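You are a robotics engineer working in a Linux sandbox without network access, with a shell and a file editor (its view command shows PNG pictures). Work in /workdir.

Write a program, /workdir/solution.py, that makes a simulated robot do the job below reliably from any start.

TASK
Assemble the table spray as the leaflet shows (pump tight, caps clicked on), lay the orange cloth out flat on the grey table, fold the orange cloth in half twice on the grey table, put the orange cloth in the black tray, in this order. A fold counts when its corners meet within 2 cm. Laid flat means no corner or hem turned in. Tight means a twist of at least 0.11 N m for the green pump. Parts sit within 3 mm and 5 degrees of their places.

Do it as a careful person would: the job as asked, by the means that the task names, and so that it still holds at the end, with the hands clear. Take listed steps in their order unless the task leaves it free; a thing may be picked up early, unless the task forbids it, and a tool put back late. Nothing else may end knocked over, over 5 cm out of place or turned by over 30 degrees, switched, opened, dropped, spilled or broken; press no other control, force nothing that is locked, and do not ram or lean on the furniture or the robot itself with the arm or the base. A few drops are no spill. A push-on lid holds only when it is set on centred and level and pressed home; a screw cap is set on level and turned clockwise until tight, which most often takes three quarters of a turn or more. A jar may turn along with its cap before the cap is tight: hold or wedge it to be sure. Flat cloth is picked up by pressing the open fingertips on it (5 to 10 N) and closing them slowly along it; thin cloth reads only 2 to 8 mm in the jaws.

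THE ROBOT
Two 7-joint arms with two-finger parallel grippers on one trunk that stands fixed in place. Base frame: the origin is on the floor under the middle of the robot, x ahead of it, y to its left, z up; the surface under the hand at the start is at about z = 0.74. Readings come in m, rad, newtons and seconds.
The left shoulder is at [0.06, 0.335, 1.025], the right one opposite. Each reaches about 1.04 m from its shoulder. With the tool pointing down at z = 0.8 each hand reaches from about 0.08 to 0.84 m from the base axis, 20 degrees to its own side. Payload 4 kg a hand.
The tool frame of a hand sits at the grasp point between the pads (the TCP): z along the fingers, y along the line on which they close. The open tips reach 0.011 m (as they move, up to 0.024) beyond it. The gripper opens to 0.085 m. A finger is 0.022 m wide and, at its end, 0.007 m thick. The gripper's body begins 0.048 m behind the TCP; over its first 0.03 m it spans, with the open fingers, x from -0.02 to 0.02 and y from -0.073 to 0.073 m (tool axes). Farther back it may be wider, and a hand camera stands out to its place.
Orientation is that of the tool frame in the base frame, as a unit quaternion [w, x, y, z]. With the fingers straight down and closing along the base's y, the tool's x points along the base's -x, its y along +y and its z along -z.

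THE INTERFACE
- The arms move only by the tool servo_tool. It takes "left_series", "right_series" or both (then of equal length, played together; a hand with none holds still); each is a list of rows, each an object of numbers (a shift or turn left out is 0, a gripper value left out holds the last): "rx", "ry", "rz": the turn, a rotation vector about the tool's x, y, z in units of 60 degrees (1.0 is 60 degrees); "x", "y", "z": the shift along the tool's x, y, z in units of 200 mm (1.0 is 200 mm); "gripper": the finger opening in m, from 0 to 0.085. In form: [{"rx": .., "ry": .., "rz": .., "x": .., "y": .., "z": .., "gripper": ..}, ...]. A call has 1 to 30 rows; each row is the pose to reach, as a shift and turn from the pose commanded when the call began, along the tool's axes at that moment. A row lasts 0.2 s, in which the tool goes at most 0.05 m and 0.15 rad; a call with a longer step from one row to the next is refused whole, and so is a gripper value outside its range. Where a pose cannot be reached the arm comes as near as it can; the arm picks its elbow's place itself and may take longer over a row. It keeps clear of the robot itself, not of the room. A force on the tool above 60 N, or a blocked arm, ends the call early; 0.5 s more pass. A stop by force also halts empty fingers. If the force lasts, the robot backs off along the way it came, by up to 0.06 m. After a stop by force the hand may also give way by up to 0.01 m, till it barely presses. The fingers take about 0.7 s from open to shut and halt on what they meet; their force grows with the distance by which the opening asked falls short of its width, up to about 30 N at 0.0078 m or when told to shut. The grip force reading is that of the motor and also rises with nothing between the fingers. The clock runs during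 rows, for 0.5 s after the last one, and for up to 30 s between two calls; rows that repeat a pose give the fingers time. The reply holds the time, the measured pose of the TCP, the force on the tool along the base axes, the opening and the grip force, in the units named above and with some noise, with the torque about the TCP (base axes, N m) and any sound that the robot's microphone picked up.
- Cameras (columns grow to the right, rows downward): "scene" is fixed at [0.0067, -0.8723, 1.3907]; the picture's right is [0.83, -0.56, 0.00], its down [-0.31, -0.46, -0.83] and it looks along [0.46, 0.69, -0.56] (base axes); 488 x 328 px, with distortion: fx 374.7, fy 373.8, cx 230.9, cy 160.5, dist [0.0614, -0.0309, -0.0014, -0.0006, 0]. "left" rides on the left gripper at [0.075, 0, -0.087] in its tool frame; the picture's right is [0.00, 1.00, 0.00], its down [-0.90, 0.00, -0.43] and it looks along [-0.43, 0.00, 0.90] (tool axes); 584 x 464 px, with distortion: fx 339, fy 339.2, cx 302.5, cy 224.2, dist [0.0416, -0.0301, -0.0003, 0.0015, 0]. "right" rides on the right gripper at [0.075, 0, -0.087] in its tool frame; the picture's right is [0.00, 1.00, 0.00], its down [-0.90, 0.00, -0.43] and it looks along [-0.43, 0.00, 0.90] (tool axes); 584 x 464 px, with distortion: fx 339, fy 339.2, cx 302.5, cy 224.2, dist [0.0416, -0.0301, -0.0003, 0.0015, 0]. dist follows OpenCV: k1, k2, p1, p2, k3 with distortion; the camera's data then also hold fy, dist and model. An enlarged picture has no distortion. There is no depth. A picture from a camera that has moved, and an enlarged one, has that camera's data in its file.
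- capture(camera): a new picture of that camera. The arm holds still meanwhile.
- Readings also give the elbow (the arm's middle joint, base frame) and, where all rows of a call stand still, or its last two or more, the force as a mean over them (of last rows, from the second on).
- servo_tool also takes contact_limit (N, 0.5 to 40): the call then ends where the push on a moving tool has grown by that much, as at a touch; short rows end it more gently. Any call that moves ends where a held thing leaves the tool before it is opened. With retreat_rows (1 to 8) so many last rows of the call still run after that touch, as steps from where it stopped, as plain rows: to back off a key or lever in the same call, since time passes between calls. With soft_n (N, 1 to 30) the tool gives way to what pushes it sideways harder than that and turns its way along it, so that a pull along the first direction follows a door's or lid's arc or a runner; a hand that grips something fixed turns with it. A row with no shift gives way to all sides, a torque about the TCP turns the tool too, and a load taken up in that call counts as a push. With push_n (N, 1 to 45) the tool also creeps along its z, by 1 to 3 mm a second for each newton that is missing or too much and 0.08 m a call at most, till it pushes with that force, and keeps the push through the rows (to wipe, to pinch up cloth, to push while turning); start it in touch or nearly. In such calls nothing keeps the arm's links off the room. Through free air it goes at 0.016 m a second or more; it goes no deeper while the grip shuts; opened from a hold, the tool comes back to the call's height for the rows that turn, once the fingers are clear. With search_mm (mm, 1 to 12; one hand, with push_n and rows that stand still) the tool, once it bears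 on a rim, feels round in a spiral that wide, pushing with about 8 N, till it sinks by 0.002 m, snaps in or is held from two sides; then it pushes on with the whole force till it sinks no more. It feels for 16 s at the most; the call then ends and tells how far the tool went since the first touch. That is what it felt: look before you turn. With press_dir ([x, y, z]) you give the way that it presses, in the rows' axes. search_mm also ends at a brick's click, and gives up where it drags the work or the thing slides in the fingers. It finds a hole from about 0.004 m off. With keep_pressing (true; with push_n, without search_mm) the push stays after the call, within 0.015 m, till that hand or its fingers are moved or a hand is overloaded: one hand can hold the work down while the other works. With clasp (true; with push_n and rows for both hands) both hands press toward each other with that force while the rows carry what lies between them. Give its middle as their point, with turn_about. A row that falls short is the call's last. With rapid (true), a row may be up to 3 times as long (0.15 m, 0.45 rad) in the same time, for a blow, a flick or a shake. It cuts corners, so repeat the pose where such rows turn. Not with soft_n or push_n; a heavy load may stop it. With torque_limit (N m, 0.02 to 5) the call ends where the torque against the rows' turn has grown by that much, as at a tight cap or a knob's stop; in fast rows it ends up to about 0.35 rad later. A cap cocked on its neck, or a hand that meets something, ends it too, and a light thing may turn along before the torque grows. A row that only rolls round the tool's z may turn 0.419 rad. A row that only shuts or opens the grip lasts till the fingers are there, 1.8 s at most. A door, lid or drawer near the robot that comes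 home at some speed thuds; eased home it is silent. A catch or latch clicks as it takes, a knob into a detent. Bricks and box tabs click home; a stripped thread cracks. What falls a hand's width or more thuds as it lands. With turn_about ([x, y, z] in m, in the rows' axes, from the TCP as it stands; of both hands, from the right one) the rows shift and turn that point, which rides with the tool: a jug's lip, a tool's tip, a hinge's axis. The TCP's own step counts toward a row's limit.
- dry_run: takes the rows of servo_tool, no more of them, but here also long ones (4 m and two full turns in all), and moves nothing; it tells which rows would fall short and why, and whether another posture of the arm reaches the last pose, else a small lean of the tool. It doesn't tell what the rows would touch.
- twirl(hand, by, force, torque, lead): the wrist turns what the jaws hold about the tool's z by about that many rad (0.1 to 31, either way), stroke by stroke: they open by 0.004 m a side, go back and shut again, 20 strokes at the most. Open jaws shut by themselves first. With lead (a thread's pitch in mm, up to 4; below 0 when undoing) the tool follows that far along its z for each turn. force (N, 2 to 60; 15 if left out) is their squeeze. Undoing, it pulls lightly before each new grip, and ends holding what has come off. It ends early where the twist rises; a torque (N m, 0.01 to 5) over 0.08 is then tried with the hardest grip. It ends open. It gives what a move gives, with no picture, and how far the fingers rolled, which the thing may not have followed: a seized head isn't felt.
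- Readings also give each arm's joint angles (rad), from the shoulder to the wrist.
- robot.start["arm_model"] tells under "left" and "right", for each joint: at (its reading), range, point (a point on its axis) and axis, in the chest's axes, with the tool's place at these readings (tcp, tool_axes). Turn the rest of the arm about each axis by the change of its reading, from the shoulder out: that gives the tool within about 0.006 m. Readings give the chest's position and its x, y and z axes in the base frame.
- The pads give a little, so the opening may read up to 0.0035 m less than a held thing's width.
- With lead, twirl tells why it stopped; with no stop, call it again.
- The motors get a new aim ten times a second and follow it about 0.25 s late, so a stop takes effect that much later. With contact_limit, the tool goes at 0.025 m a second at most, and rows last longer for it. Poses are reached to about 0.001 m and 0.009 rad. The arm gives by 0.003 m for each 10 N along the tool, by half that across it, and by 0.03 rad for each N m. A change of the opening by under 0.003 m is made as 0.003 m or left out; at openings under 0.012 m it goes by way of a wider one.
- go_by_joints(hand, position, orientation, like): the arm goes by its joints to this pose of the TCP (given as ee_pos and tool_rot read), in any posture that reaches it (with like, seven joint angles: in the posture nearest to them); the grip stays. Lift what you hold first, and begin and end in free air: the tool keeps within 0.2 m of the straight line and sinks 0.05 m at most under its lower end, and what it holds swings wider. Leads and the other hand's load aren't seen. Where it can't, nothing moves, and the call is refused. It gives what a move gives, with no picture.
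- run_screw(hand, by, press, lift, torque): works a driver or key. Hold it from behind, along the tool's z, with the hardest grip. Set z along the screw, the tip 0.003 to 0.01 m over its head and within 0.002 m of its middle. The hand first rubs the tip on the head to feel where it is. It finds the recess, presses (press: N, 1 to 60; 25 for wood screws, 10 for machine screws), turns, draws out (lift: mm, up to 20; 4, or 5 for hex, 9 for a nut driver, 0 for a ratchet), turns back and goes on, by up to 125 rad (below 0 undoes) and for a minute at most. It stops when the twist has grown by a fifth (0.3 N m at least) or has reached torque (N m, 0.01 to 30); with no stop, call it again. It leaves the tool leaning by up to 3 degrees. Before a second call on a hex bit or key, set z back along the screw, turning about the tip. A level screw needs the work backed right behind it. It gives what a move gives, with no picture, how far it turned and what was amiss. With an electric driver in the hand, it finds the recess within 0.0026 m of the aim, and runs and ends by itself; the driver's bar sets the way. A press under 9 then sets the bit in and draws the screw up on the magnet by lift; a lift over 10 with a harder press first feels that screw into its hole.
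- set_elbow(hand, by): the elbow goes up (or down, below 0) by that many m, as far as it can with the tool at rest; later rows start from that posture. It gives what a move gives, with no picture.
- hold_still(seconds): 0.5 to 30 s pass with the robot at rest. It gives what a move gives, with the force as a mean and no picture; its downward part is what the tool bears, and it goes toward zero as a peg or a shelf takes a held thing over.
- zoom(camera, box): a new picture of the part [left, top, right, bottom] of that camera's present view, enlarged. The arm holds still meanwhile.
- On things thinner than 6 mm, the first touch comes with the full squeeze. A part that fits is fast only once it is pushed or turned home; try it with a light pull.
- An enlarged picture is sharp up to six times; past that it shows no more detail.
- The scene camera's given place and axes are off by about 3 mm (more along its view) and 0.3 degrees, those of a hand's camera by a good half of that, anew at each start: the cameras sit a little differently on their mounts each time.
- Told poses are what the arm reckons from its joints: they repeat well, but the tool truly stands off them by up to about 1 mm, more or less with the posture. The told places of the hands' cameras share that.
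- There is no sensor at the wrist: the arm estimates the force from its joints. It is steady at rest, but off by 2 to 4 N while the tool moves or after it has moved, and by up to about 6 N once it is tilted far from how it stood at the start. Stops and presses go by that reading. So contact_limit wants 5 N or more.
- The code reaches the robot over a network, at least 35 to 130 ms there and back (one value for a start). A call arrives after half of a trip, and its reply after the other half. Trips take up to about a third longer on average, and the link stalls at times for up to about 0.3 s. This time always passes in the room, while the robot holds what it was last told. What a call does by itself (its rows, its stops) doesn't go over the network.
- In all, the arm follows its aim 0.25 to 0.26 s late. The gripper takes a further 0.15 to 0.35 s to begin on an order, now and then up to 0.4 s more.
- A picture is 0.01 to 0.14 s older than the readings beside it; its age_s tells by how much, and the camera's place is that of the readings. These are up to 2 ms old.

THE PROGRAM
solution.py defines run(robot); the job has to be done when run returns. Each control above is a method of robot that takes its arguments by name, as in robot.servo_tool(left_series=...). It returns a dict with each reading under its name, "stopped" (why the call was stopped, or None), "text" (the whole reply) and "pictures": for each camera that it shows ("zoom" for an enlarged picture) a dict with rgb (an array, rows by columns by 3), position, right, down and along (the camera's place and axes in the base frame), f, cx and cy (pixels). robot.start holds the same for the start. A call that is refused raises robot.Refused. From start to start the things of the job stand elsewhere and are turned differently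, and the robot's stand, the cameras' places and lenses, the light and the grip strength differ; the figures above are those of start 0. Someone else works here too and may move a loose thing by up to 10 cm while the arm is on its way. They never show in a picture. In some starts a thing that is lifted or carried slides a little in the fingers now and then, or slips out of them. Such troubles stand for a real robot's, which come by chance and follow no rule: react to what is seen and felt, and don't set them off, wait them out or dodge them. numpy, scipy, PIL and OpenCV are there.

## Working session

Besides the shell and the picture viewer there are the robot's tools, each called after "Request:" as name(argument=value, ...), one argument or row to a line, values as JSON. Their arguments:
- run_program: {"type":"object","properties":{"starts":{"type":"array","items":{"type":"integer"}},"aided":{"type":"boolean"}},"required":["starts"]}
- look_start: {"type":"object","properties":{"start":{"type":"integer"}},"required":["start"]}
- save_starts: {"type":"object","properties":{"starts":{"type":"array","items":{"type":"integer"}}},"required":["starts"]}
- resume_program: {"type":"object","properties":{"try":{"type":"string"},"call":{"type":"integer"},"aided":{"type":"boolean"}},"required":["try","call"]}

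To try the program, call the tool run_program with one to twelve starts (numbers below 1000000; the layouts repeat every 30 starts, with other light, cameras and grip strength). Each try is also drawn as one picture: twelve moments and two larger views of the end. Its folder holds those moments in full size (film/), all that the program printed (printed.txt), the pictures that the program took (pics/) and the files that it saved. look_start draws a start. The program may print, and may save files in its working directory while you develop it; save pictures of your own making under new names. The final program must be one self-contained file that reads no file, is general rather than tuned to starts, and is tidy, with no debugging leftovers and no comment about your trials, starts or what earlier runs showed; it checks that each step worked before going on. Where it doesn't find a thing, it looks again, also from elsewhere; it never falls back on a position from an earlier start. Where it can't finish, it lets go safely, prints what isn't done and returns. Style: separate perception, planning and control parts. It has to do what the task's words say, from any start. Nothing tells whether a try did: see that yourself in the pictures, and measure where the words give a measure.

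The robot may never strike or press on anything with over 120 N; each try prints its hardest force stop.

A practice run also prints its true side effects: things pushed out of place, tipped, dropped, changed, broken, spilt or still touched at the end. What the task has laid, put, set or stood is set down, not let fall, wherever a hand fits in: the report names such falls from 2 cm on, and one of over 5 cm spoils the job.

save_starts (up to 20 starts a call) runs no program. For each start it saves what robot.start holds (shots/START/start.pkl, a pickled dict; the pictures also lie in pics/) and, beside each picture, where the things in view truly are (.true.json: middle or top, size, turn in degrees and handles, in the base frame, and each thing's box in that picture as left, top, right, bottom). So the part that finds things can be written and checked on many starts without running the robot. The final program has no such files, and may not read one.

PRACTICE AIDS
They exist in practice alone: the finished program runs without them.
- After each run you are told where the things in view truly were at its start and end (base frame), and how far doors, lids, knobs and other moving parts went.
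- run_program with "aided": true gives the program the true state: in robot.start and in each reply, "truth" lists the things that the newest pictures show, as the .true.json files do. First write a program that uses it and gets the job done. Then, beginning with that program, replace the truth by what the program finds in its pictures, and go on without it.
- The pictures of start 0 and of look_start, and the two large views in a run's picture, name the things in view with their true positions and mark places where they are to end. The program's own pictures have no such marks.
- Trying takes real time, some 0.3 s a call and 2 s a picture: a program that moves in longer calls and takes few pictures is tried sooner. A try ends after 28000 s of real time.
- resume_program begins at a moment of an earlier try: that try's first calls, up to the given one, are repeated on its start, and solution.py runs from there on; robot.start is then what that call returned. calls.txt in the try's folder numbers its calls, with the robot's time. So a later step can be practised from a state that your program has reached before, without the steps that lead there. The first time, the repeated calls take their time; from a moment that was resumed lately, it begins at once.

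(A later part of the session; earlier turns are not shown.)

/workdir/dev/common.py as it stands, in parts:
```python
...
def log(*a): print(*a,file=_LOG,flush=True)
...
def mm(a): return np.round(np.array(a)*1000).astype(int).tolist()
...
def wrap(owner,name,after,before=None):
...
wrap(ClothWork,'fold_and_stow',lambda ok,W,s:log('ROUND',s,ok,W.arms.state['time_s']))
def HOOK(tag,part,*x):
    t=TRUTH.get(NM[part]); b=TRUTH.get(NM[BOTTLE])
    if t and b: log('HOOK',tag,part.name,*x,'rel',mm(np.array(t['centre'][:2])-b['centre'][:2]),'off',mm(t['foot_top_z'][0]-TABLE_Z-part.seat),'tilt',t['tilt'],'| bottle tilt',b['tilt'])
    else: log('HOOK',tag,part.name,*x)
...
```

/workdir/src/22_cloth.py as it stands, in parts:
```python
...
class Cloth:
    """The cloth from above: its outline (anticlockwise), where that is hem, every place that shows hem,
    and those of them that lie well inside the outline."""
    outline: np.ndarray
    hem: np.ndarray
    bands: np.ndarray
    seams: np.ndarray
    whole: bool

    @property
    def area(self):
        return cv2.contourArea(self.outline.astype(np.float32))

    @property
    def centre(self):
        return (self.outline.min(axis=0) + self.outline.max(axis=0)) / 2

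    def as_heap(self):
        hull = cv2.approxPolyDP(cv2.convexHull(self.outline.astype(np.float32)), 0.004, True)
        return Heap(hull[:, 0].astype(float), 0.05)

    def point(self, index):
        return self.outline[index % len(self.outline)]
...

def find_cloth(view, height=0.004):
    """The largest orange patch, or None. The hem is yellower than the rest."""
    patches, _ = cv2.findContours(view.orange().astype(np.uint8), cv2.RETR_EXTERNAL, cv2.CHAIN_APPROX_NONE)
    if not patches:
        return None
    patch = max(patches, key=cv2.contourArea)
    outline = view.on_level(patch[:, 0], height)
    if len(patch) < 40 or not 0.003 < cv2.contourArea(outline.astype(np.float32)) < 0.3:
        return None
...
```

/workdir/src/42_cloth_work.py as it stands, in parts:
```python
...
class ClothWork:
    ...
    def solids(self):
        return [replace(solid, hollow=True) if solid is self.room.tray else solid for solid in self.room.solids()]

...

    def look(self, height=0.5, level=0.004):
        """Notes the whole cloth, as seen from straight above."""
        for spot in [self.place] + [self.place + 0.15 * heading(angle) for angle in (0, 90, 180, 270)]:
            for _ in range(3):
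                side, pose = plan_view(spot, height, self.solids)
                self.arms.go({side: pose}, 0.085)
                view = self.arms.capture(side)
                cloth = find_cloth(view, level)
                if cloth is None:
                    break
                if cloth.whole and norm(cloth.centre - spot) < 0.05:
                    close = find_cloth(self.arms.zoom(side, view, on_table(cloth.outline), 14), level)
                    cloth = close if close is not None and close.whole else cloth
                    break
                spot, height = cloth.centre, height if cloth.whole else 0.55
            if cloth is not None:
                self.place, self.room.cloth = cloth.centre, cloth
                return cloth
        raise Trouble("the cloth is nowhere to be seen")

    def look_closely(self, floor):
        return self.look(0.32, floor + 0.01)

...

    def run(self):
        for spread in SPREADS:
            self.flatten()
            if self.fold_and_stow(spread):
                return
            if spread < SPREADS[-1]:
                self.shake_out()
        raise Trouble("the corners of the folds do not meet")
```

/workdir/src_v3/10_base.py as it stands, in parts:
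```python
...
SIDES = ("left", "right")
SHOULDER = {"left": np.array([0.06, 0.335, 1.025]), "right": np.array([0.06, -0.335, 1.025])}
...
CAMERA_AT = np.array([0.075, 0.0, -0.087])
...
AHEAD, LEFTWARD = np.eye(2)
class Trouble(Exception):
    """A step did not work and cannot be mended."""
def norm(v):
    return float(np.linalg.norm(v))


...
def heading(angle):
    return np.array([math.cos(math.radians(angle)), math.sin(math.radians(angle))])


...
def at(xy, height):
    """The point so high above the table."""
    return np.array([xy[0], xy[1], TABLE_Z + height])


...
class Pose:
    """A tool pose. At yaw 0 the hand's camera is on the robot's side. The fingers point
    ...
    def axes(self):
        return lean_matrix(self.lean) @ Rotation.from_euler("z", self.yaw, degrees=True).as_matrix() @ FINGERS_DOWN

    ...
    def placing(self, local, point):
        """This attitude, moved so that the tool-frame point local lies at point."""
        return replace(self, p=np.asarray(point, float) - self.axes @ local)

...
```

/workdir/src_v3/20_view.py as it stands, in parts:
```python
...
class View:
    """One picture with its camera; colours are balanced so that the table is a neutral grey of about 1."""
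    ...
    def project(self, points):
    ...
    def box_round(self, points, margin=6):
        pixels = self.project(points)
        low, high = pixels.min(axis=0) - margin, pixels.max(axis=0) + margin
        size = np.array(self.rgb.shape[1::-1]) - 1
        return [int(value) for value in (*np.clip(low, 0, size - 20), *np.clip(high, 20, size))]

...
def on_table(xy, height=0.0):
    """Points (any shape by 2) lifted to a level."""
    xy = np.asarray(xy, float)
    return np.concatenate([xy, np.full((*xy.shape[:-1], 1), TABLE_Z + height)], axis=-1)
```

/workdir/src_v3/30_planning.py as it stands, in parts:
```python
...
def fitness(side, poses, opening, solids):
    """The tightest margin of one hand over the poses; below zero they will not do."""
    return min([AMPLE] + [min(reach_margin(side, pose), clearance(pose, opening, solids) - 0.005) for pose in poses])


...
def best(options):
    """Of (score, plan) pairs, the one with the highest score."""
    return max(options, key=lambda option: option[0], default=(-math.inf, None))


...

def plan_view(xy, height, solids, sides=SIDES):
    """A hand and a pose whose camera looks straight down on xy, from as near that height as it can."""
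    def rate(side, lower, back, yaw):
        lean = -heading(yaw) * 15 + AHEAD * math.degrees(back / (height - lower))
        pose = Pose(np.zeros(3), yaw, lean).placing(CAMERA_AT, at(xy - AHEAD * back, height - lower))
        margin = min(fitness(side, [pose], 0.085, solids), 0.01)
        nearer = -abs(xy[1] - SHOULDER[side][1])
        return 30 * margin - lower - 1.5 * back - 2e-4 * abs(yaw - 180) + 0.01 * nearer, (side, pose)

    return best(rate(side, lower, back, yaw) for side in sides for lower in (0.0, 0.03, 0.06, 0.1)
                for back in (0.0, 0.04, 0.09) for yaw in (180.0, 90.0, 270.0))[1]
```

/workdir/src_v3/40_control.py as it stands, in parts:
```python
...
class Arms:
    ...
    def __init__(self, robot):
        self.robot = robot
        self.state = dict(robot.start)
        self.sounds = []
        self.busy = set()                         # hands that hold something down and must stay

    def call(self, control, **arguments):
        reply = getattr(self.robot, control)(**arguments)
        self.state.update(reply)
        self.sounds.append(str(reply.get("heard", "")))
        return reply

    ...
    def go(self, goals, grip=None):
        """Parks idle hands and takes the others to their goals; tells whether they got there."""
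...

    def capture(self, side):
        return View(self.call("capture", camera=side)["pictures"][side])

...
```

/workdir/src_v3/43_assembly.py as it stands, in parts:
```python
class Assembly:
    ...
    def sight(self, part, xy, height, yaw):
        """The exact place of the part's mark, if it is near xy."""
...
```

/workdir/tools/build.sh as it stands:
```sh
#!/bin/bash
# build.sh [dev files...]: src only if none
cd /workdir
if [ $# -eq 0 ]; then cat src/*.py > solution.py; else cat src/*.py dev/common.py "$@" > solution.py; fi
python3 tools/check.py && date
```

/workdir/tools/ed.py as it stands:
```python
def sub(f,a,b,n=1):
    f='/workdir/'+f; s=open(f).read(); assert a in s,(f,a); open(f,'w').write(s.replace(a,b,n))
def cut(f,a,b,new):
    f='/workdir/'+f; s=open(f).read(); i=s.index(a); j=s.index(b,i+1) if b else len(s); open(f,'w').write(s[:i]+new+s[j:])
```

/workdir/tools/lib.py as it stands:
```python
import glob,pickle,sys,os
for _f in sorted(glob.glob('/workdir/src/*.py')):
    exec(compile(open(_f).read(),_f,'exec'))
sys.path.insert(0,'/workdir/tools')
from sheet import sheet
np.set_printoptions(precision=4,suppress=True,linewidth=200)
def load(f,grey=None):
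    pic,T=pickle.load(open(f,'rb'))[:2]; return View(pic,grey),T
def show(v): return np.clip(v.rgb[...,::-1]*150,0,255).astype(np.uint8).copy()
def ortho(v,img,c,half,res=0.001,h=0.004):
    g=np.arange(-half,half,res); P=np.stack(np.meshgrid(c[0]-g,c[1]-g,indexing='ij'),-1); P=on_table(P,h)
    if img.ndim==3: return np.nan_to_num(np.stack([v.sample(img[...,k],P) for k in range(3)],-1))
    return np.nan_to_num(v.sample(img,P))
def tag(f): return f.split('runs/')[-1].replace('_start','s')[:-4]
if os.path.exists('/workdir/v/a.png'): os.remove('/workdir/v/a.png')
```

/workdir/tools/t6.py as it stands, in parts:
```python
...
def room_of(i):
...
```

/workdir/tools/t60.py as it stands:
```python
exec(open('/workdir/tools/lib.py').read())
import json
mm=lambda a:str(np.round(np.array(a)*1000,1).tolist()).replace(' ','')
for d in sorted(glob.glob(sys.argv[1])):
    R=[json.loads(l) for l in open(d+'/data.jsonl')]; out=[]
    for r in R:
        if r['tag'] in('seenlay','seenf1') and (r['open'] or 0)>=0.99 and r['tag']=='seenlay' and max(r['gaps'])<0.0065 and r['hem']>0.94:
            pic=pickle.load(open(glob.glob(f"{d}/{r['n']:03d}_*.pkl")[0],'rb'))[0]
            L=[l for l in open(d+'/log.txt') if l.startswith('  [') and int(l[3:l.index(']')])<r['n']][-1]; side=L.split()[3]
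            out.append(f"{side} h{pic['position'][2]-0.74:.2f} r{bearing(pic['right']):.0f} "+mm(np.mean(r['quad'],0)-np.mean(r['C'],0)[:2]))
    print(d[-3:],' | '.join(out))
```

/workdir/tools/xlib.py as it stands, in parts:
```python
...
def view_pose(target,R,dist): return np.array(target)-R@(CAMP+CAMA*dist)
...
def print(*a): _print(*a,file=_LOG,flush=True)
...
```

```bash
cd /workdir; cat > /tmp/e2.py <<'E'
exec(open('/workdir/tools/ed.py').read())
cut('src/30_planning.py','def plan_view',None,'''def view_pose(xy, height, back, yaw):
    """The hand's pose whose camera looks down on xy from that height, and from so far back."""
    lean = -heading(yaw) * 15 + AHEAD * math.degrees(back / height)
    return Pose(np.zeros(3), yaw, lean).placing(CAMERA_AT, at(xy - AHEAD * back, height))


def plan_view(xy, height, solids, sides=SIDES):
    """A hand and a pose whose camera looks straight down on xy, from as near that height as it can."""
    def rate(side, lower, back, yaw):
        pose = view_pose(xy, height - lower, back, yaw)
        margin = min(fitness(side, [pose], 0.085, solids), 0.01)
        nearer = -abs(xy[1] - SHOULDER[side][1])
        return 30 * margin - lower - 1.5 * back - 2e-4 * abs(yaw - 180) + 0.01 * nearer, (side, pose)

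    return best(rate(side, lower, back, yaw) for side in sides for lower in (0.0, 0.03, 0.06, 0.1)
                for back in (0.0, 0.04, 0.09) for yaw in (180.0, 90.0, 270.0))[1]


def plan_twin_views(side, xy, solids):
    """Two poses, half a turn apart, that hold the hand's camera in the same place over xy; none if it cannot."""
    for back, height, yaw in itertools.product((0.0, 0.05, 0.1, 0.15), (0.46, 0.43, 0.4), (90.0, 70.0, 110.0, 50.0, 130.0)):
        poses = [view_pose(xy, height, back, yaw + turn) for turn in (0.0, 180.0)]
        if fitness(side, poses, 0.085, solids) > 0.005:
            return poses
    return []

''')
f='src/40_control.py'
sub(f,'''must stay
''','''must stay
        self.squints = dict.fromkeys(SIDES, (0.0, 0.0))   # of each camera: how far off its told axis it looks (rad)
''')
cut(f,'    def capture',None,'''    def _view(self, side, picture, grey=None):
        x, y = np.multiply(self.squints[side], picture["f"])
        return View({**picture, "cx": picture["cx"] + x, "cy": picture["cy"] + y}, grey)

    def capture(self, side):
        return self._view(side, self.call("capture", camera=side)["pictures"][side])

    def zoom(self, side, view, points, margin):
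        """An enlarged picture of the part of the present view that holds the points."""
        return self._view(side, self.call("zoom", camera=side, box=view.box_round(points, margin))["pictures"]["zoom"], view.grey)


''')
f='src/22_cloth.py'
sub(f,'''    def as_heap(self):''','''    @property
    def centroid(self):
        moments = cv2.moments((self.outline - self.centre).astype(np.float32))
        return self.centre + np.array([moments["m10"], moments["m01"]]) / moments["m00"]

    def as_heap(self):''')
sub(f,'''def find_cloth(''','''def find_squint(sightings):
    """How far off its told axis a camera looks, from (view, cloth) pairs taken in one place half a turn apart:
    the error turns with the camera. Zero if they do not show the same."""
    seen = np.array([cloth.centroid for _, cloth in sightings])
    if len(seen) < 2 or norm(seen[0] - seen[1]) > 0.014:
        return np.zeros(2)
    return np.mean([(view.project(on_table(xy)) - view.project(on_table(seen.mean(axis=0))))[0] / view.matrix[0, 0]
                    for (view, _), xy in zip(sightings, seen)], axis=0)


def find_cloth(''')
f='src/42_cloth_work.py'
cut(f,'    def look(self','    def look_closely','''    def sight(self, side, pose, level):
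        """(view, cloth) from that pose; enlarged if all of the cloth is in it."""
        self.arms.go({side: pose}, 0.085)
        view = self.arms.capture(side)
        cloth = find_cloth(view, level)
        if cloth is not None and cloth.whole:
            close_view = self.arms.zoom(side, view, on_table(cloth.outline), 14)
            close = find_cloth(close_view, level)
            if close is not None and close.whole:
                return close_view, close
        return view, cloth

    def look(self, height=0.5, level=0.004):
        """Notes the whole cloth, as seen from straight above."""
        for spot in [self.place] + [self.place + 0.15 * heading(angle) for angle in (0, 90, 180, 270)]:
            for _ in range(3):
                cloth = self.sight(*plan_view(spot, height, self.solids), level)[1]
                if cloth is None or cloth.whole and norm(cloth.centre - spot) < 0.05:
                    break
                spot, height = cloth.centre, height if cloth.whole else 0.55
            if cloth is not None:
                self.place, self.room.cloth = cloth.centre, cloth
                return cloth
        raise Trouble("the cloth is nowhere to be seen")

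    def true_up_cameras(self):
        """A fold doubles the error of its aim, so the cameras have to be truer than they are told."""
        self.look()
        for side in SIDES:
            sightings = [self.sight(side, pose, 0.004) for pose in plan_twin_views(side, self.place, self.solids)]
            self.arms.squints[side] = find_squint([pair for pair in sightings if pair[1] is not None and pair[1].whole])

''')
sub(f,'''    def run(self):
''','''    def run(self):
        self.true_up_cameras()
''')
sub('dev/common.py',"def HOOK(","wrap(globals(),'find_squint',lambda r,s:log('SQUINT',len(s),np.round(r*500,1),[(np.round(v.origin,3),mm(c.centroid)) for v,c in s]))\ndef HOOK(")
E
python /tmp/e2.py; cat > tools/t61.py <<'E'
__name__='x'
exec(open('/workdir/tools/t6.py').read())
for i in range(30):
    room=room_of(i)
    if room is None: print(i,'-'); continue
    c=room.cloth.centre; s=f'{i} {np.round(c,2)}'
    for side in SIDES:
        P=plan_twin_views(side,c,room.solids())
        s+=f' | {np.round(P[0].p+P[0].axes@CAMERA_AT-at(c,0),2)} {P[0].yaw}' if P else ' | none'
    print(s)
E
python tools/t61.py; tail -5 src/30_planning.py; head -5 src/32_plan_cloth.py src/41_survey.py; grep -n "move_aside" src/*
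```

```text
0 [ 0.33 -0.09] | [0.   0.   0.46] 70.0 | [0.   0.   0.46] 90.0
1 [ 0.53 -0.02] | [0.   0.   0.46] 50.0 | [0.   0.   0.46] 130.0
2 [ 0.4  -0.07] | [0.   0.   0.46] 50.0 | [0.   0.   0.46] 90.0
3 [ 0.4  -0.05] | [0.   0.   0.46] 70.0 | [0.   0.   0.46] 90.0
4 [ 0.49 -0.13] | [-0.05  0.    0.43] 50.0 | [0.   0.   0.46] 90.0
5 [0.33 0.04] | [0.   0.   0.46] 90.0 | [0.   0.   0.46] 90.0
6 [0.4 0.1] | [0.   0.   0.46] 90.0 | [0.   0.   0.46] 130.0
7 [0.45 0.07] | [0.   0.   0.46] 90.0 | [0.   0.   0.46] 130.0
8 [ 0.54 -0.18] | [-0.1  0.   0.4] 50.0 | [0.   0.   0.46] 90.0
9 [0.34 0.04] | [ 0.   -0.    0.46] 90.0 | [ 0.   -0.    0.46] 90.0
10 [ 0.43 -0.1 ] | [0.   0.   0.46] 50.0 | [0.   0.   0.46] 90.0
11 [0.45 0.09] | [ 0.   -0.    0.46] 90.0 | [0.   0.   0.46] 130.0
12 [0.48 0.13] | [0.   0.   0.46] 90.0 | [-0.05  0.    0.43] 130.0
13 [ 0.37 -0.  ] | [0.   0.   0.46] 90.0 | [0.   0.   0.46] 90.0
14 [ 0.52 -0.05] | [0.   0.   0.46] 50.0 | [0.   0.   0.46] 110.0
15 [ 0.48 -0.04] | [0.   0.   0.46] 50.0 | [0.   0.   0.46] 110.0
16 [ 0.44 -0.02] | [0.   0.   0.46] 70.0 | [0.   0.   0.46] 90.0
17 [ 0.5  -0.03] | [0.   0.   0.46] 50.0 | [0.   0.   0.46] 110.0
18 [ 0.44 -0.11] | [0.   0.   0.43] 50.0 | [0.   0.   0.46] 90.0
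19 -
20 [ 0.52 -0.02] | [0.   0.   0.46] 50.0 | [0.   0.   0.46] 110.0
21 [0.59 0.07] | [ 0.   -0.    0.43] 70.0 | [-0.05  0.    0.43] 130.0
22 [0.42 0.07] | [0.   0.   0.46] 90.0 | [0.   0.   0.46] 130.0
23 [0.34 0.  ] | [0.   0.   0.46] 90.0 | [0.   0.   0.46] 90.0
24 [ 0.42 -0.08] | [0.   0.   0.46] 50.0 | [0.   0.   0.46] 90.0
25 [0.57 0.02] | [0.   0.   0.43] 50.0 | [0.  0.  0.4] 130.0
26 [ 0.47 -0.11] | [0.   0.   0.43] 50.0 | [0.   0.   0.46] 90.0
27 [ 0.34 -0.18] | [0.  0.  0.4] 50.0 | [0.   0.   0.46] 90.0
28 [ 0.57 -0.11] | [-0.05  0.    0.4 ] 50.0 | [0.   0.   0.46] 110.0
29 [ 0.46 -0.02] | [0.   0.   0.46] 70.0 | [0.   0.   0.46] 110.0
        poses = [view_pose(xy, height, back, yaw + turn) for turn in (0.0, 180.0)]
        if fitness(side, poses, 0.085, solids) > 0.005:
            return poses
    return []

==> src/32_plan_cloth.py <==

# ======================================================================================
# Planning: the cloth
# ======================================================================================


==> src/41_survey.py <==
VIEW_SHIFTS = ((0.0, 0.0), (-0.06, 0.05), (0.04, 0.1))


def mirrored(pose):
    """The left hand's pose, and its like for the right hand."""
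src/42_cloth_work.py:170:    def move_aside(self):
src/43_assembly.py:78:            ClothWork(self.arms, self.room).move_aside()
```

```bash
cd /workdir; cat > /tmp/e3.py <<'E'
exec(open('/workdir/tools/ed.py').read())
sub('src/22_cloth.py','''    if len(seen) < 2 or norm(seen[0] - seen[1]) > 0.014:
''','''    if len(seen) < 2 or norm(seen[0] - seen[1]) > 0.014 or norm(sightings[0][0].origin - sightings[1][0].origin) > 0.01:
''')
E
python /tmp/e3.py; cat > dev/b2.py <<'E'
_run=run
def run(robot):
    try: _run(robot)
    except Exception: log('FAILED',traceback.format_exc()); print('FAILED')
E
tools/build.sh dev/b2.py; python - <<'E'
exec(open('/workdir/tools/lib.py').read())
pic,T,grey=pickle.load(open('runs/063_start163/582_zoom.pkl','rb'))
# synthetic check: shift the principal point, and a camera turned by half a turn
v=View({**pic,'cx':pic['cx']-3},grey); c=find_cloth(v); c0=find_cloth(View(pic,grey)); print(c.centroid-c0.centroid,c0.centroid-c0.centre)
R=np.diag([-1,-1,1.]); p2={**pic,'cx':pic['cx']-3,'right':R@pic['right'],'down':R@pic['down'],'along':R@pic['along']}
v2=View(p2,grey); c2=find_cloth(v2); c2=replace(c2,outline=c2.outline+2*(c0.centroid-v.origin[:2]))
print(find_squint([(v,c),(v2,c2)])*pic['f'])
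E
```

```text
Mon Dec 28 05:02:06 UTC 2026
[-0.     -0.0022] [0.0003 0.0019]
[ 2.9777 -0.    ]
```

Request:
run_program(
  starts=[150,151,153,155,156,160,162,164,165,167,169,170],
  aided=true,
)

```text
start 150: the program ran to its end; ended at 1043 s after 415 calls; force stops 0; side effects: none; picture: runs/066_start150/film.png
truly, at the start (base frame, m): white mister bottle middle [0.606, 0.162, 0.803], turned 129.0 degrees; yellow neck ring middle [0.31, 0.251, 0.744], turned -175.0 degrees; green pump middle [0.382, 0.122, 0.809], turned -86.0 degrees; spray button middle [0.574, 0.002, 0.748], turned -99.0 degrees; blue cover middle [0.37, 0.218, 0.756], turned -163.0 degrees; orange cloth middle [0.363, -0.079, 0.756], its own corners [[0.446, -0.025, 0.745], [0.416, -0.119, 0.743], [0.431, -0.186, 0.744], [0.214, -0.052, 0.76]], 33% lying open; grey table top [0.53, -0.11, 0.74], turned -90.0 degrees; cloth tray top [0.375, -0.45, 0.744], turned -102.0 degrees; pump stand middle [0.382, 0.122, 0.786], turned -86.0 degrees
truly, at the end (base frame, m): white mister bottle middle [0.607, 0.163, 0.803], turned 129.0 degrees; yellow neck ring middle [0.607, 0.162, 0.847], turned 151.0 degrees; green pump middle [0.607, 0.163, 0.829], turned -85.0 degrees; blue cover middle [0.607, 0.163, 0.888], turned -132.0 degrees; orange cloth middle [0.38, -0.437, 0.751], its own corners [[0.325, -0.363, 0.761], [0.329, -0.349, 0.753], [0.331, -0.351, 0.746], [0.335, -0.349, 0.745]], 26% lying open; grey table top [0.53, -0.11, 0.74], turned -90.0 degrees; cloth tray top [0.375, -0.45, 0.744], turned -102.0 degrees; black tray middle [0.375, -0.45, 0.755], turned -102.0 degrees
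The spray is assembled, and the cloth lies in the tray, folded twice.

start 151: the program ran to its end; ended at 654 s after 300 calls; force stops 0; side effects: none; picture: runs/066_start151/film.png
truly, at the start (base frame, m): white mister bottle middle [0.492, 0.312, 0.803], turned 27.0 degrees; yellow neck ring middle [0.496, 0.222, 0.744], turned -32.0 degrees; green pump middle [0.676, 0.231, 0.809], turned -87.0 degrees; spray button middle [0.618, 0.135, 0.748], turned 144.0 degrees; blue cover middle [0.412, 0.104, 0.756], turned 83.0 degrees; orange cloth middle [0.561, -0.037, 0.756], its own corners [[0.639, 0.032, 0.751], [0.617, -0.061, 0.741], [0.66, -0.093, 0.758], [0.408, -0.033, 0.754]], 33% lying open; grey table top [0.63, -0.01, 0.74], turned -90.0 degrees; cloth tray top [0.555, -0.313, 0.744], turned -68.0 degrees; pump stand middle [0.676, 0.231, 0.786], turned -87.0 degrees; black tray middle [0.555, -0.313, 0.755], turned -68.0 degrees; leaflet middle [0.854, 0.16, 0.873], turned -88.0 degrees
truly, at the end (base frame, m): white mister bottle middle [0.445, 0.275, 0.803], turned 29.0 degrees; yellow neck ring middle [0.445, 0.275, 0.847], turned -75.0 degrees; green pump middle [0.445, 0.275, 0.829], turned -100.0 degrees; spray button middle [0.531, 0.326, 0.748], turned 81.0 degrees; orange cloth middle [0.468, -0.103, 0.75], its own corners [[0.361, -0.128, 0.745], [0.556, -0.109, 0.75], [0.343, -0.113, 0.742], [0.59, -0.11, 0.747]], 31% lying open; grey table top [0.63, -0.01, 0.74], turned -90.0 degrees; black tray middle [0.555, -0.313, 0.755], turned -68.0 degrees
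Stopped: the spray button cannot be taken. Not done: assembling the spray; laying the cloth flat, folding it twice and putting it in the tray.

start 153: the program ran to its end; ended at 1133 s after 547 calls; force stops 0; side effects: none; picture: runs/066_start153/film.png
truly, at the start (base frame, m): white mister bottle middle [0.367, 0.284, 0.803], turned -67.0 degrees; yellow neck ring middle [0.313, 0.147, 0.744], turned 90.0 degrees; green pump middle [0.508, 0.28, 0.809], turned -93.0 degrees; spray button middle [0.467, 0.029, 0.748], turned 136.0 degrees; blue cover middle [0.441, 0.196, 0.756], turned -66.0 degrees; orange cloth middle [0.429, -0.045, 0.755], its own corners [[0.487, 0.044, 0.745], [0.511, -0.065, 0.741], [0.527, -0.143, 0.744], [0.269, -0.046, 0.746]], 39% lying open; grey table top [0.53, -0.06, 0.74], turned -90.0 degrees; cloth tray top [0.359, -0.364, 0.744], turned -127.0 degrees; pump stand middle [0.508, 0.28, 0.786], turned -93.0 degrees; leaflet middle [0.744, -0.027, 0.873], turned -92.0 degrees; black tray middle [0.359, -0.364, 0.755], turned -127.0 degrees
truly, at the end (base frame, m): white mister bottle middle [0.294, 0.462, 0.803], turned -66.0 degrees; yellow neck ring middle [0.294, 0.461, 0.847], turned 106.0 degrees; green pump middle [0.294, 0.462, 0.829], turned -124.0 degrees; spray button middle [0.294, 0.462, 0.889], turned -111.0 degrees; blue cover middle [0.435, 0.221, 0.755], turned -27.0 degrees; orange cloth middle [0.446, -0.137, 0.754], its own corners [[0.432, -0.118, 0.767], [0.317, -0.077, 0.741], [0.343, -0.096, 0.746], [0.413, -0.142, 0.778]], 26% lying open; grey table top [0.53, -0.06, 0.74], turned -90.0 degrees; cloth tray top [0.359, -0.364, 0.744], turned -127.0 degrees; black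 tray middle [0.359, -0.364, 0.755], turned -127.0 degrees; pump stand middle [0.508, 0.28, 0.786], turned -93.0 degrees
The left arm keeps its posture: it found no way there; nothing moved
The left arm keeps its posture: it found no way there; nothing moved
The left arm keeps its posture: it found no way there; nothing moved
The left arm keeps its posture: it found no way there; nothing moved
The left arm keeps its posture: it found no way there; nothing moved
The left arm keeps its posture: it found no way there; nothing moved
Stopped: the blue cover cannot be taken. Not done: assembling the spray; laying the cloth flat, folding it twice and putting it in the tray.

start 155: the program ran to its end; ended at 1346 s after 501 calls; force stops 0; side effects: none; picture: runs/066_start155/film.png
truly, at the start (base frame, m): white mister bottle middle [0.33, 0.276, 0.803], turned -165.0 degrees; yellow neck ring middle [0.538, 0.285, 0.744], turned 64.0 degrees; green pump middle [0.486, 0.423, 0.809], turned -70.0 degrees; spray button middle [0.424, 0.252, 0.748], turned -69.0 degrees; blue cover middle [0.471, 0.302, 0.756], turned -108.0 degrees; orange cloth middle [0.363, 0.054, 0.757], its own corners [[0.456, 0.095, 0.748], [0.426, 0.005, 0.743], [0.413, -0.06, 0.743], [0.216, 0.091, 0.753]], 29% lying open; grey table top [0.53, 0.09, 0.74], turned -90.0 degrees; cloth tray top [0.442, -0.28, 0.744], turned -110.0 degrees; pump stand middle [0.486, 0.423, 0.786], turned -70.0 degrees; black tray middle [0.442, -0.28, 0.755], turned -110.0 degrees; leaflet middle [0.711, 0.129, 0.873], turned -96.0 degrees
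truly, at the end (base frame, m): white mister bottle middle [0.319, 0.402, 0.803], turned -165.0 degrees; yellow neck ring middle [0.318, 0.402, 0.847], turned 64.0 degrees; green pump middle [0.319, 0.402, 0.829], turned -85.0 degrees; blue cover middle [0.319, 0.402, 0.888], turned -153.0 degrees; orange cloth middle [0.439, -0.267, 0.75], its own corners [[0.395, -0.179, 0.759], [0.397, -0.175, 0.754], [0.405, -0.177, 0.748], [0.396, -0.173, 0.745]], 26% lying open; grey table top [0.53, 0.09, 0.74], turned -90.0 degrees; cloth tray top [0.442, -0.28, 0.744], turned -110.0 degrees; pump stand middle [0.486, 0.423, 0.786], turned -70.0 degrees; black tray middle [0.442, -0.28, 0.755], turned -110.0 degrees
The spray is assembled, and the cloth lies in the tray, folded twice.

start 156: the program ran to its end; ended at 1536 s after 581 calls; force stops 0; side effects: none; picture: runs/066_start156/film.png
truly, at the start (base frame, m): white mister bottle middle [0.586, 0.31, 0.803], turned -48.0 degrees; yellow neck ring middle [0.293, 0.21, 0.744], turned 6.0 degrees; green pump middle [0.377, 0.262, 0.809], turned -62.0 degrees; spray button middle [0.503, 0.217, 0.748], turned -129.0 degrees; blue cover middle [0.362, 0.364, 0.756], turned 56.0 degrees; orange cloth middle [0.41, 0.094, 0.759], its own corners [[0.485, 0.142, 0.746], [0.447, 0.043, 0.741], [0.499, 0.047, 0.741], [0.333, 0.065, 0.785]], 24% lying open; grey table top [0.53, 0.04, 0.74], turned -90.0 degrees; cloth tray top [0.376, -0.266, 0.744], turned -106.0 degrees; pump stand middle [0.377, 0.262, 0.786], turned -62.0 degrees; black tray middle [0.376, -0.266, 0.755], turned -106.0 degrees
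truly, at the end (base frame, m): yellow neck ring middle [0.572, 0.386, 0.847], turned 82.0 degrees; green pump middle [0.572, 0.386, 0.829], turned -77.0 degrees; blue cover middle [0.572, 0.386, 0.888], turned -4.0 degrees; orange cloth middle [0.371, -0.259, 0.751], its own corners [[0.326, -0.168, 0.751], [0.323, -0.171, 0.753], [0.33, -0.164, 0.748], [0.325, -0.179, 0.748]], 26% lying open; grey table top [0.53, 0.04, 0.74], turned -90.0 degrees; cloth tray top [0.376, -0.266, 0.744], turned -106.0 degrees; pump stand middle [0.377, 0.262, 0.786], turned -62.0 degrees; black tray middle [0.376, -0.266, 0.755], turned -106.0 degrees
The spray is assembled, and the cloth lies in the tray, folded twice.

start 160: the program ran to its end; ended at 1328 s after 517 calls; force stops 0; side effects: none; picture: runs/066_start160/film.png
truly, at the start (base frame, m): white mister bottle middle [0.308, 0.217, 0.803], turned 14.0 degrees; yellow neck ring middle [0.463, 0.138, 0.744], turned -99.0 degrees; green pump middle [0.494, 0.286, 0.809], turned -88.0 degrees; spray button middle [0.478, 0.05, 0.748], turned 63.0 degrees; blue cover middle [0.569, 0.031, 0.756], turned 135.0 degrees; orange cloth middle [0.452, -0.092, 0.76], its own corners [[0.551, -0.053, 0.746], [0.497, -0.144, 0.741], [0.511, -0.142, 0.741], [0.324, -0.016, 0.753]], 27% lying open; grey table top [0.58, -0.06, 0.74], turned -90.0 degrees; cloth tray top [0.548, -0.379, 0.744], turned -125.0 degrees; pump stand middle [0.494, 0.286, 0.786], turned -88.0 degrees; black tray middle [0.548, -0.379, 0.755], turned -125.0 degrees
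truly, at the end (base frame, m): white mister bottle middle [0.293, 0.329, 0.803], turned 16.0 degrees; yellow neck ring middle [0.293, 0.329, 0.847], turned -113.0 degrees; green pump middle [0.293, 0.329, 0.829], turned -116.0 degrees; blue cover middle [0.293, 0.329, 0.888], turned 135.0 degrees; orange cloth middle [0.541, -0.38, 0.751], its own corners [[0.44, -0.394, 0.745], [0.448, -0.402, 0.762], [0.44, -0.39, 0.747], [0.448, -0.402, 0.748]], 25% lying open; grey table top [0.58, -0.06, 0.74], turned -90.0 degrees; cloth tray top [0.548, -0.379, 0.744], turned -125.0 degrees; black tray middle [0.548, -0.379, 0.755], turned -125.0 degrees; pump stand middle [0.494, 0.286, 0.786], turned -88.0 degrees
The spray is assembled, and the cloth lies in the tray, folded twice.

start 162: the program ran to its end; ended at 635 s after 292 calls; force stops 0; side effects: none; picture: runs/066_start162/film.png
truly, at the start (base frame, m): white mister bottle middle [0.477, 0.346, 0.803], turned 151.0 degrees; yellow neck ring middle [0.474, 0.426, 0.744], turned -2.0 degrees; green pump middle [0.713, 0.402, 0.809], turned -74.0 degrees; spray button middle [0.553, 0.462, 0.748], turned -132.0 degrees; blue cover middle [0.556, 0.256, 0.756], turned -129.0 degrees; orange cloth middle [0.525, 0.131, 0.755], its own corners [[0.615, 0.16, 0.756], [0.598, 0.072, 0.743], [0.581, 0.101, 0.753], [0.37, 0.145, 0.764]], 36% lying open; grey table top [0.68, 0.09, 0.74], turned -90.0 degrees; cloth tray top [0.542, -0.263, 0.744], turned -85.0 degrees; pump stand middle [0.713, 0.402, 0.786], turned -74.0 degrees; black tray middle [0.542, -0.263, 0.755], turned -85.0 degrees
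truly, at the end (base frame, m): white mister bottle middle [0.477, 0.509, 0.803], turned 152.0 degrees; yellow neck ring middle [0.477, 0.509, 0.847], turned 45.0 degrees; green pump middle [0.477, 0.509, 0.829], turned -103.0 degrees; blue cover middle [0.477, 0.509, 0.888], turned -113.0 degrees; orange cloth middle [0.548, -0.262, 0.75], its own corners [[0.473, -0.197, 0.745], [0.471, -0.205, 0.762], [0.475, -0.195, 0.75], [0.473, -0.197, 0.748]], 26% lying open; grey table top [0.68, 0.09, 0.74], turned -90.0 degrees; cloth tray top [0.542, -0.264, 0.744], turned -85.0 degrees; pump stand middle [0.713, 0.402, 0.786], turned -74.0 degrees; black tray middle [0.542, -0.264, 0.755], turned -85.0 degrees
The spray is assembled, and the cloth lies in the tray, folded twice.

start 164: the program ran to its end; ended at 597 s after 255 calls; force stops 0; side effects: none; picture: runs/066_start164/film.png
truly, at the start (base frame, m): white mister bottle middle [0.559, 0.239, 0.803], turned -135.0 degrees; yellow neck ring middle [0.537, 0.167, 0.744], turned 40.0 degrees; green pump middle [0.678, 0.253, 0.809], turned -119.0 degrees; spray button middle [0.395, 0.238, 0.748], turned -135.0 degrees; blue cover middle [0.535, 0.415, 0.756], turned 168.0 degrees; orange cloth middle [0.557, -0.037, 0.76], its own corners [[0.64, 0.013, 0.75], [0.617, -0.085, 0.741], [0.633, -0.063, 0.742], [0.411, -0.007, 0.754]], 24% lying open; grey table top [0.63, -0.01, 0.74], turned -90.0 degrees; cloth tray top [0.467, -0.305, 0.744], turned -92.0 degrees; black tray middle [0.467, -0.305, 0.755], turned -92.0 degrees; pump stand middle [0.678, 0.253, 0.786], turned -119.0 degrees; leaflet middle [0.773, -0.043, 0.873], turned -72.0 degrees
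truly, at the end (base frame, m): white mister bottle middle [0.544, 0.528, 0.803], turned -134.0 degrees; green pump middle [0.544, 0.528, 0.829], turned -148.0 degrees; blue cover middle [0.544, 0.528, 0.888], turned 140.0 degrees; orange cloth middle [0.467, -0.306, 0.75], its own corners [[0.398, -0.234, 0.745], [0.4, -0.241, 0.755], [0.398, -0.231, 0.751], [0.398, -0.233, 0.748]], 25% lying open; cloth tray top [0.467, -0.305, 0.744], turned -92.0 degrees; black tray middle [0.467, -0.305, 0.755], turned -92.0 degrees
The spray is assembled, and the cloth lies in the tray, folded twice.

start 165: the program ran to its end; ended at 935 s after 385 calls; force stops 0; side effects: none; picture: runs/066_start165/film.png
truly, at the start (base frame, m): white mister bottle middle [0.591, 0.24, 0.803], turned 8.0 degrees; yellow neck ring middle [0.54, 0.304, 0.744], turned 42.0 degrees; green pump middle [0.401, 0.363, 0.809], turned -106.0 degrees; spray button middle [0.337, 0.205, 0.748], turned 50.0 degrees; blue cover middle [0.463, 0.174, 0.756], turned -169.0 degrees; orange cloth middle [0.512, -0.001, 0.754], its own corners [[0.602, 0.033, 0.748], [0.567, -0.059, 0.742], [0.57, -0.128, 0.742], [0.356, 0.052, 0.746]], 43% lying open; grey table top [0.58, 0.04, 0.74], turned -90.0 degrees; cloth tray top [0.535, -0.299, 0.744], turned -58.0 degrees; pump stand middle [0.401, 0.363, 0.786], turned -106.0 degrees; black tray middle [0.535, -0.299, 0.755], turned -58.0 degrees
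truly, at the end (base frame, m): white mister bottle middle [0.593, 0.407, 0.803], turned 10.0 degrees; yellow neck ring middle [0.593, 0.407, 0.847], turned 76.0 degrees; green pump middle [0.593, 0.407, 0.829], turned -148.0 degrees; blue cover middle [0.593, 0.407, 0.888], turned -175.0 degrees; orange cloth middle [0.533, -0.3, 0.751], its own corners [[0.434, -0.277, 0.745], [0.439, -0.29, 0.755], [0.432, -0.283, 0.753], [0.436, -0.283, 0.748]], 26% lying open; grey table top [0.58, 0.04, 0.74], turned -90.0 degrees; cloth tray top [0.535, -0.299, 0.744], turned -58.0 degrees; pump stand middle [0.401, 0.363, 0.786], turned -106.0 degrees; black tray middle [0.535, -0.299, 0.755], turned -58.0 degrees
The spray is assembled, and the cloth lies in the tray, folded twice.

start 167: the program ran to its end; ended at 722 s after 300 calls; force stops 0; side effects: none; picture: runs/066_start167/film.png
truly, at the start (base frame, m): white mister bottle middle [0.414, 0.291, 0.803], turned 20.0 degrees; yellow neck ring middle [0.526, 0.138, 0.744], turned 42.0 degrees; green pump middle [0.638, 0.217, 0.809], turned -85.0 degrees; spray button middle [0.502, 0.186, 0.748], turned -162.0 degrees; blue cover middle [0.426, 0.147, 0.756], turned -146.0 degrees; orange cloth middle [0.529, -0.031, 0.758], its own corners [[0.632, 0.001, 0.746], [0.596, -0.099, 0.741], [0.555, -0.081, 0.774], [0.389, 0.038, 0.748]], 35% lying open; grey table top [0.68, -0.01, 0.74], turned -90.0 degrees; cloth tray top [0.625, -0.297, 0.744], turned -75.0 degrees; pump stand middle [0.638, 0.217, 0.786], turned -85.0 degrees; black tray middle [0.625, -0.297, 0.755], turned -75.0 degrees
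truly, at the end (base frame, m): white mister bottle middle [0.415, 0.291, 0.803], turned 19.0 degrees; yellow neck ring middle [0.415, 0.291, 0.847], turned 86.0 degrees; green pump middle [0.415, 0.291, 0.829], turned -100.0 degrees; blue cover middle [0.415, 0.291, 0.888], turned -116.0 degrees; orange cloth middle [0.618, -0.286, 0.751], its own corners [[0.534, -0.233, 0.745], [0.532, -0.236, 0.756], [0.53, -0.234, 0.747], [0.536, -0.246, 0.748]], 26% lying open; grey table top [0.68, -0.01, 0.74], turned -90.0 degrees; cloth tray top [0.625, -0.297, 0.744], turned -75.0 degrees; black tray middle [0.625, -0.297, 0.755], turned -75.0 degrees
The spray is assembled, and the cloth lies in the tray, folded twice.

start 169: the program ran to its end; ended at 1343 s after 536 calls; force stops 0; side effects: none; picture: runs/066_start169/film.png
truly, at the start (base frame, m): white mister bottle middle [0.416, 0.03, 0.803], turned -121.0 degrees; yellow neck ring middle [0.572, 0.126, 0.744], turned -164.0 degrees; green pump middle [0.622, 0.286, 0.809], turned -127.0 degrees; spray button middle [0.55, 0.207, 0.748], turned 137.0 degrees; blue cover middle [0.552, 0.048, 0.756], turned 46.0 degrees; orange cloth middle [0.595, -0.095, 0.757], its own corners [[0.686, -0.061, 0.748], [0.643, -0.152, 0.741], [0.64, -0.216, 0.744], [0.44, -0.055, 0.742]], 34% lying open; grey table top [0.68, -0.06, 0.74], turned -90.0 degrees; cloth tray top [0.547, -0.396, 0.744], turned -76.0 degrees; pump stand middle [0.622, 0.286, 0.786], turned -127.0 degrees; black tray middle [0.547, -0.396, 0.755], turned -76.0 degrees
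truly, at the end (base frame, m): white mister bottle middle [0.416, 0.259, 0.803], turned -119.0 degrees; yellow neck ring middle [0.416, 0.26, 0.847], turned -118.0 degrees; green pump middle [0.416, 0.259, 0.829], turned -157.0 degrees; blue cover middle [0.416, 0.259, 0.888], turned 46.0 degrees; orange cloth middle [0.542, -0.39, 0.751], its own corners [[0.456, -0.332, 0.75], [0.458, -0.345, 0.746], [0.483, -0.335, 0.745], [0.455, -0.345, 0.755]], 26% lying open; grey table top [0.68, -0.06, 0.74], turned -90.0 degrees; cloth tray top [0.547, -0.396, 0.744], turned -76.0 degrees; black tray middle [0.547, -0.396, 0.755], turned -76.0 degrees; pump stand middle [0.622, 0.286, 0.786], turned -127.0 degrees
The spray is assembled, and the cloth lies in the tray, folded twice.

start 170: the program ran to its end; ended at 2418 s after 948 calls; force stops 0; side effects: none; picture: runs/066_start170/film.png
truly, at the start (base frame, m): white mister bottle middle [0.533, 0.333, 0.803], turned 91.0 degrees; yellow neck ring middle [0.457, 0.137, 0.744], turned 54.0 degrees; green pump middle [0.651, 0.195, 0.809], turned -109.0 degrees; blue cover middle [0.574, 0.154, 0.756], turned 48.0 degrees; orange cloth middle [0.554, -0.004, 0.755], its own corners [[0.645, 0.039, 0.743], [0.599, -0.068, 0.741], [0.616, -0.114, 0.749], [0.428, 0.076, 0.744]], 34% lying open; grey table top [0.63, -0.01, 0.74], turned -90.0 degrees; cloth tray top [0.422, -0.316, 0.744], turned -91.0 degrees; pump stand middle [0.651, 0.195, 0.786], turned -109.0 degrees; black tray middle [0.422, -0.316, 0.755], turned -91.0 degrees
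truly, at the end (base frame, m): white mister bottle middle [0.534, 0.327, 0.803], turned 90.0 degrees; yellow neck ring middle [0.534, 0.326, 0.847], turned 83.0 degrees; green pump middle [0.534, 0.327, 0.829], turned -49.0 degrees; blue cover middle [0.534, 0.327, 0.888], turned 47.0 degrees; orange cloth middle [0.427, -0.315, 0.751], its own corners [[0.367, -0.235, 0.749], [0.364, -0.236, 0.75], [0.362, -0.242, 0.753], [0.371, -0.233, 0.749]], 26% lying open; grey table top [0.63, -0.01, 0.74], turned -90.0 degrees; cloth tray top [0.422, -0.317, 0.744], turned -91.0 degrees; black tray middle [0.422, -0.317, 0.755], turned -91.0 degrees
The spray is assembled, and the cloth lies in the tray, folded twice.
```

```bash
cd /workdir; for d in runs/066_*; do echo "== $d"; grep -E "^(ROUND|F1|FAILED|NEATENED|COVERED|HOOKFAIL)" $d/log.txt 2>/dev/null | cut -c1-60 | tr '\n' ';' | sed 's/ROUND[^;]*;/&\n/g'; done; python tools/t60.py 'runs/066*'; grep -h SQUINT runs/066*/log.txt | cut -c1-24 | paste - -
```

```text
== runs/066_start150
F1 True true 5;COVERED [11, 5] 12;NEATENED f2 15 19;ROUND 0.0145 False 582.9;
F1 True true 6;COVERED [7, 2] 8;NEATENED f2 11 11;NEATENED st 14 17;ROUND 0.0145 True 1041.7;
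== runs/066_start151
== runs/066_start153
== runs/066_start155
F1 True true 3;COVERED [19, 1] 19;NEATENED f2 32 24;ROUND 0.0145 False 485.6;
F1 True true 9;COVERED [20, 4] 21;NEATENED f2 24 24;ROUND 0.0145 False 911.8;
F1 True true 9;COVERED [10, 8] 13;NEATENED f2 13 13;NEATENED st 6 10;ROUND 0.0145 True 1343.1;
== runs/066_start156
F1 True true 7;COVERED [17, 12] 21;NEATENED f2 21 18;ROUND 0.0145 False 801.9;
F1 True true 11;COVERED [11, 10] 15;NEATENED f2 15 14;ROUND 0.0145 False 1160.5;
F1 True true 4;COVERED [11, 8] 14;NEATENED f2 14 13;NEATENED st 7 16;ROUND 0.0145 True 1532.8;
== runs/066_start160
F1 True true 7;COVERED [9, 1] 9;NEATENED f2 19 20;ROUND 0.0145 False 736.6;
F1 True true 39;COVERED [12, 6] 13;NEATENED f2 13 17;NEATENED st 13 14;ROUND 0.0145 True 1325.6;
== runs/066_start162
F1 True true 5;COVERED [4, 5] 7;NEATENED f2 8 12;NEATENED st 9 11;ROUND 0.0145 True 632.0;
== runs/066_start164
F1 True true 6;COVERED [4, 2] 4;NEATENED f2 9 10;NEATENED st 9 10;ROUND 0.0145 True 594.4;
== runs/066_start165
F1 True true 5;COVERED [8, 1] 8;NEATENED f2 13 13;NEATENED st 13 14;ROUND 0.0145 True 931.6;
== runs/066_start167
F1 True true 6;COVERED [11, 2] 11;NEATENED f2 12 13;NEATENED st 3 13;ROUND 0.0145 True 718.4;
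== runs/066_start169
F1 True true 12;COVERED [16, 9] 18;NEATENED f2 24 18;ROUND 0.0145 False 528.7;
F1 True true 16;COVERED [19, 6] 20;NEATENED f2 22 25;ROUND 0.0145 False 781.0;
F1 True true 30;COVERED [9, 3] 9;NEATENED f2 14 33;NEATENED st 12 30;ROUND 0.0145 True 1339.8;
== runs/066_start170
F1 True true 51;COVERED [0, 6] 6;NEATENED f2 10 28;NEATENED st 23 36;ROUND 0.0145 False 901.7;
F1 True true 13;COVERED [14, 3] 14;NEATENED f2 28 36;ROUND 0.0145 False 1493.7;
F1 True true 4;COVERED [3, 4] 4;NEATENED f2 11 12;NEATENED st 18 16;ROUND 0.0145 False 2039.0;
F1 True true 6;COVERED [4, 0] 4;NEATENED f2 9 8;NEATENED st 11 13;ROUND 0.0145 True 2415.0;
150 R h0.50 r-90 [3.7,2.8] | R h0.50 r-90 [3.7,1.6]
151 
153 
155 L h0.50 r-90 [-0.0,1.5] | L h0.50 r-90 [1.6,1.0]
156 L h0.50 r-90 [-1.0,-0.4] | L h0.50 r-90 [-0.7,0.2] | L h0.50 r-90 [0.1,-0.7]
160 R h0.50 r-90 [-1.3,-0.2] | R h0.50 r-90 [0.5,-0.2]
162 L h0.50 r-90 [0.5,-1.8]
164 
165 L h0.50 r-90 [1.3,1.8]
167 R h0.50 r-90 [1.6,2.5]
169 R h0.50 r-90 [0.0,1.2] | R h0.50 r-90 [-0.5,1.9] | R h0.50 r-90 [0.0,0.7]
170 R h0.50 r-90 [1.3,-0.6] | R h0.50 r-90 [2.8,0.3] | R h0.50 r-90 [2.3,-0.3] | R h0.50 r-90 [1.1,-0.4]
SQUINT 2 [-0.8  1.3] [(a	SQUINT 2 [ 0.9 -2. ] [(a
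SQUINT 2 [-1.6 -0.8] [(a	SQUINT 2 [-2.1 -1.9] [(a
SQUINT 2 [-3.1 -1.2] [(a	SQUINT 2 [-1.1 -1.2] [(a
SQUINT 2 [-1.1  0.7] [(a	SQUINT 2 [-2.5 -2. ] [(a
SQUINT 2 [-2.2 -0.5] [(a	SQUINT 2 [ 0.6 -0.1] [(a
SQUINT 2 [-1.4  0.6] [(a	SQUINT 2 [-0.7 -1.1] [(a
SQUINT 2 [-1.2  0. ] [(a	SQUINT 2 [-0.2 -0.3] [(a
SQUINT 2 [-0.3 -0.6] [(a	SQUINT 2 [-3.1  3.1] [(a
SQUINT 2 [-1.  -0.4] [(a	SQUINT 2 [1.1 2.9] [(arr
SQUINT 2 [-1.2 -0.8] [(a	SQUINT 2 [-0.5  1. ] [(a
```

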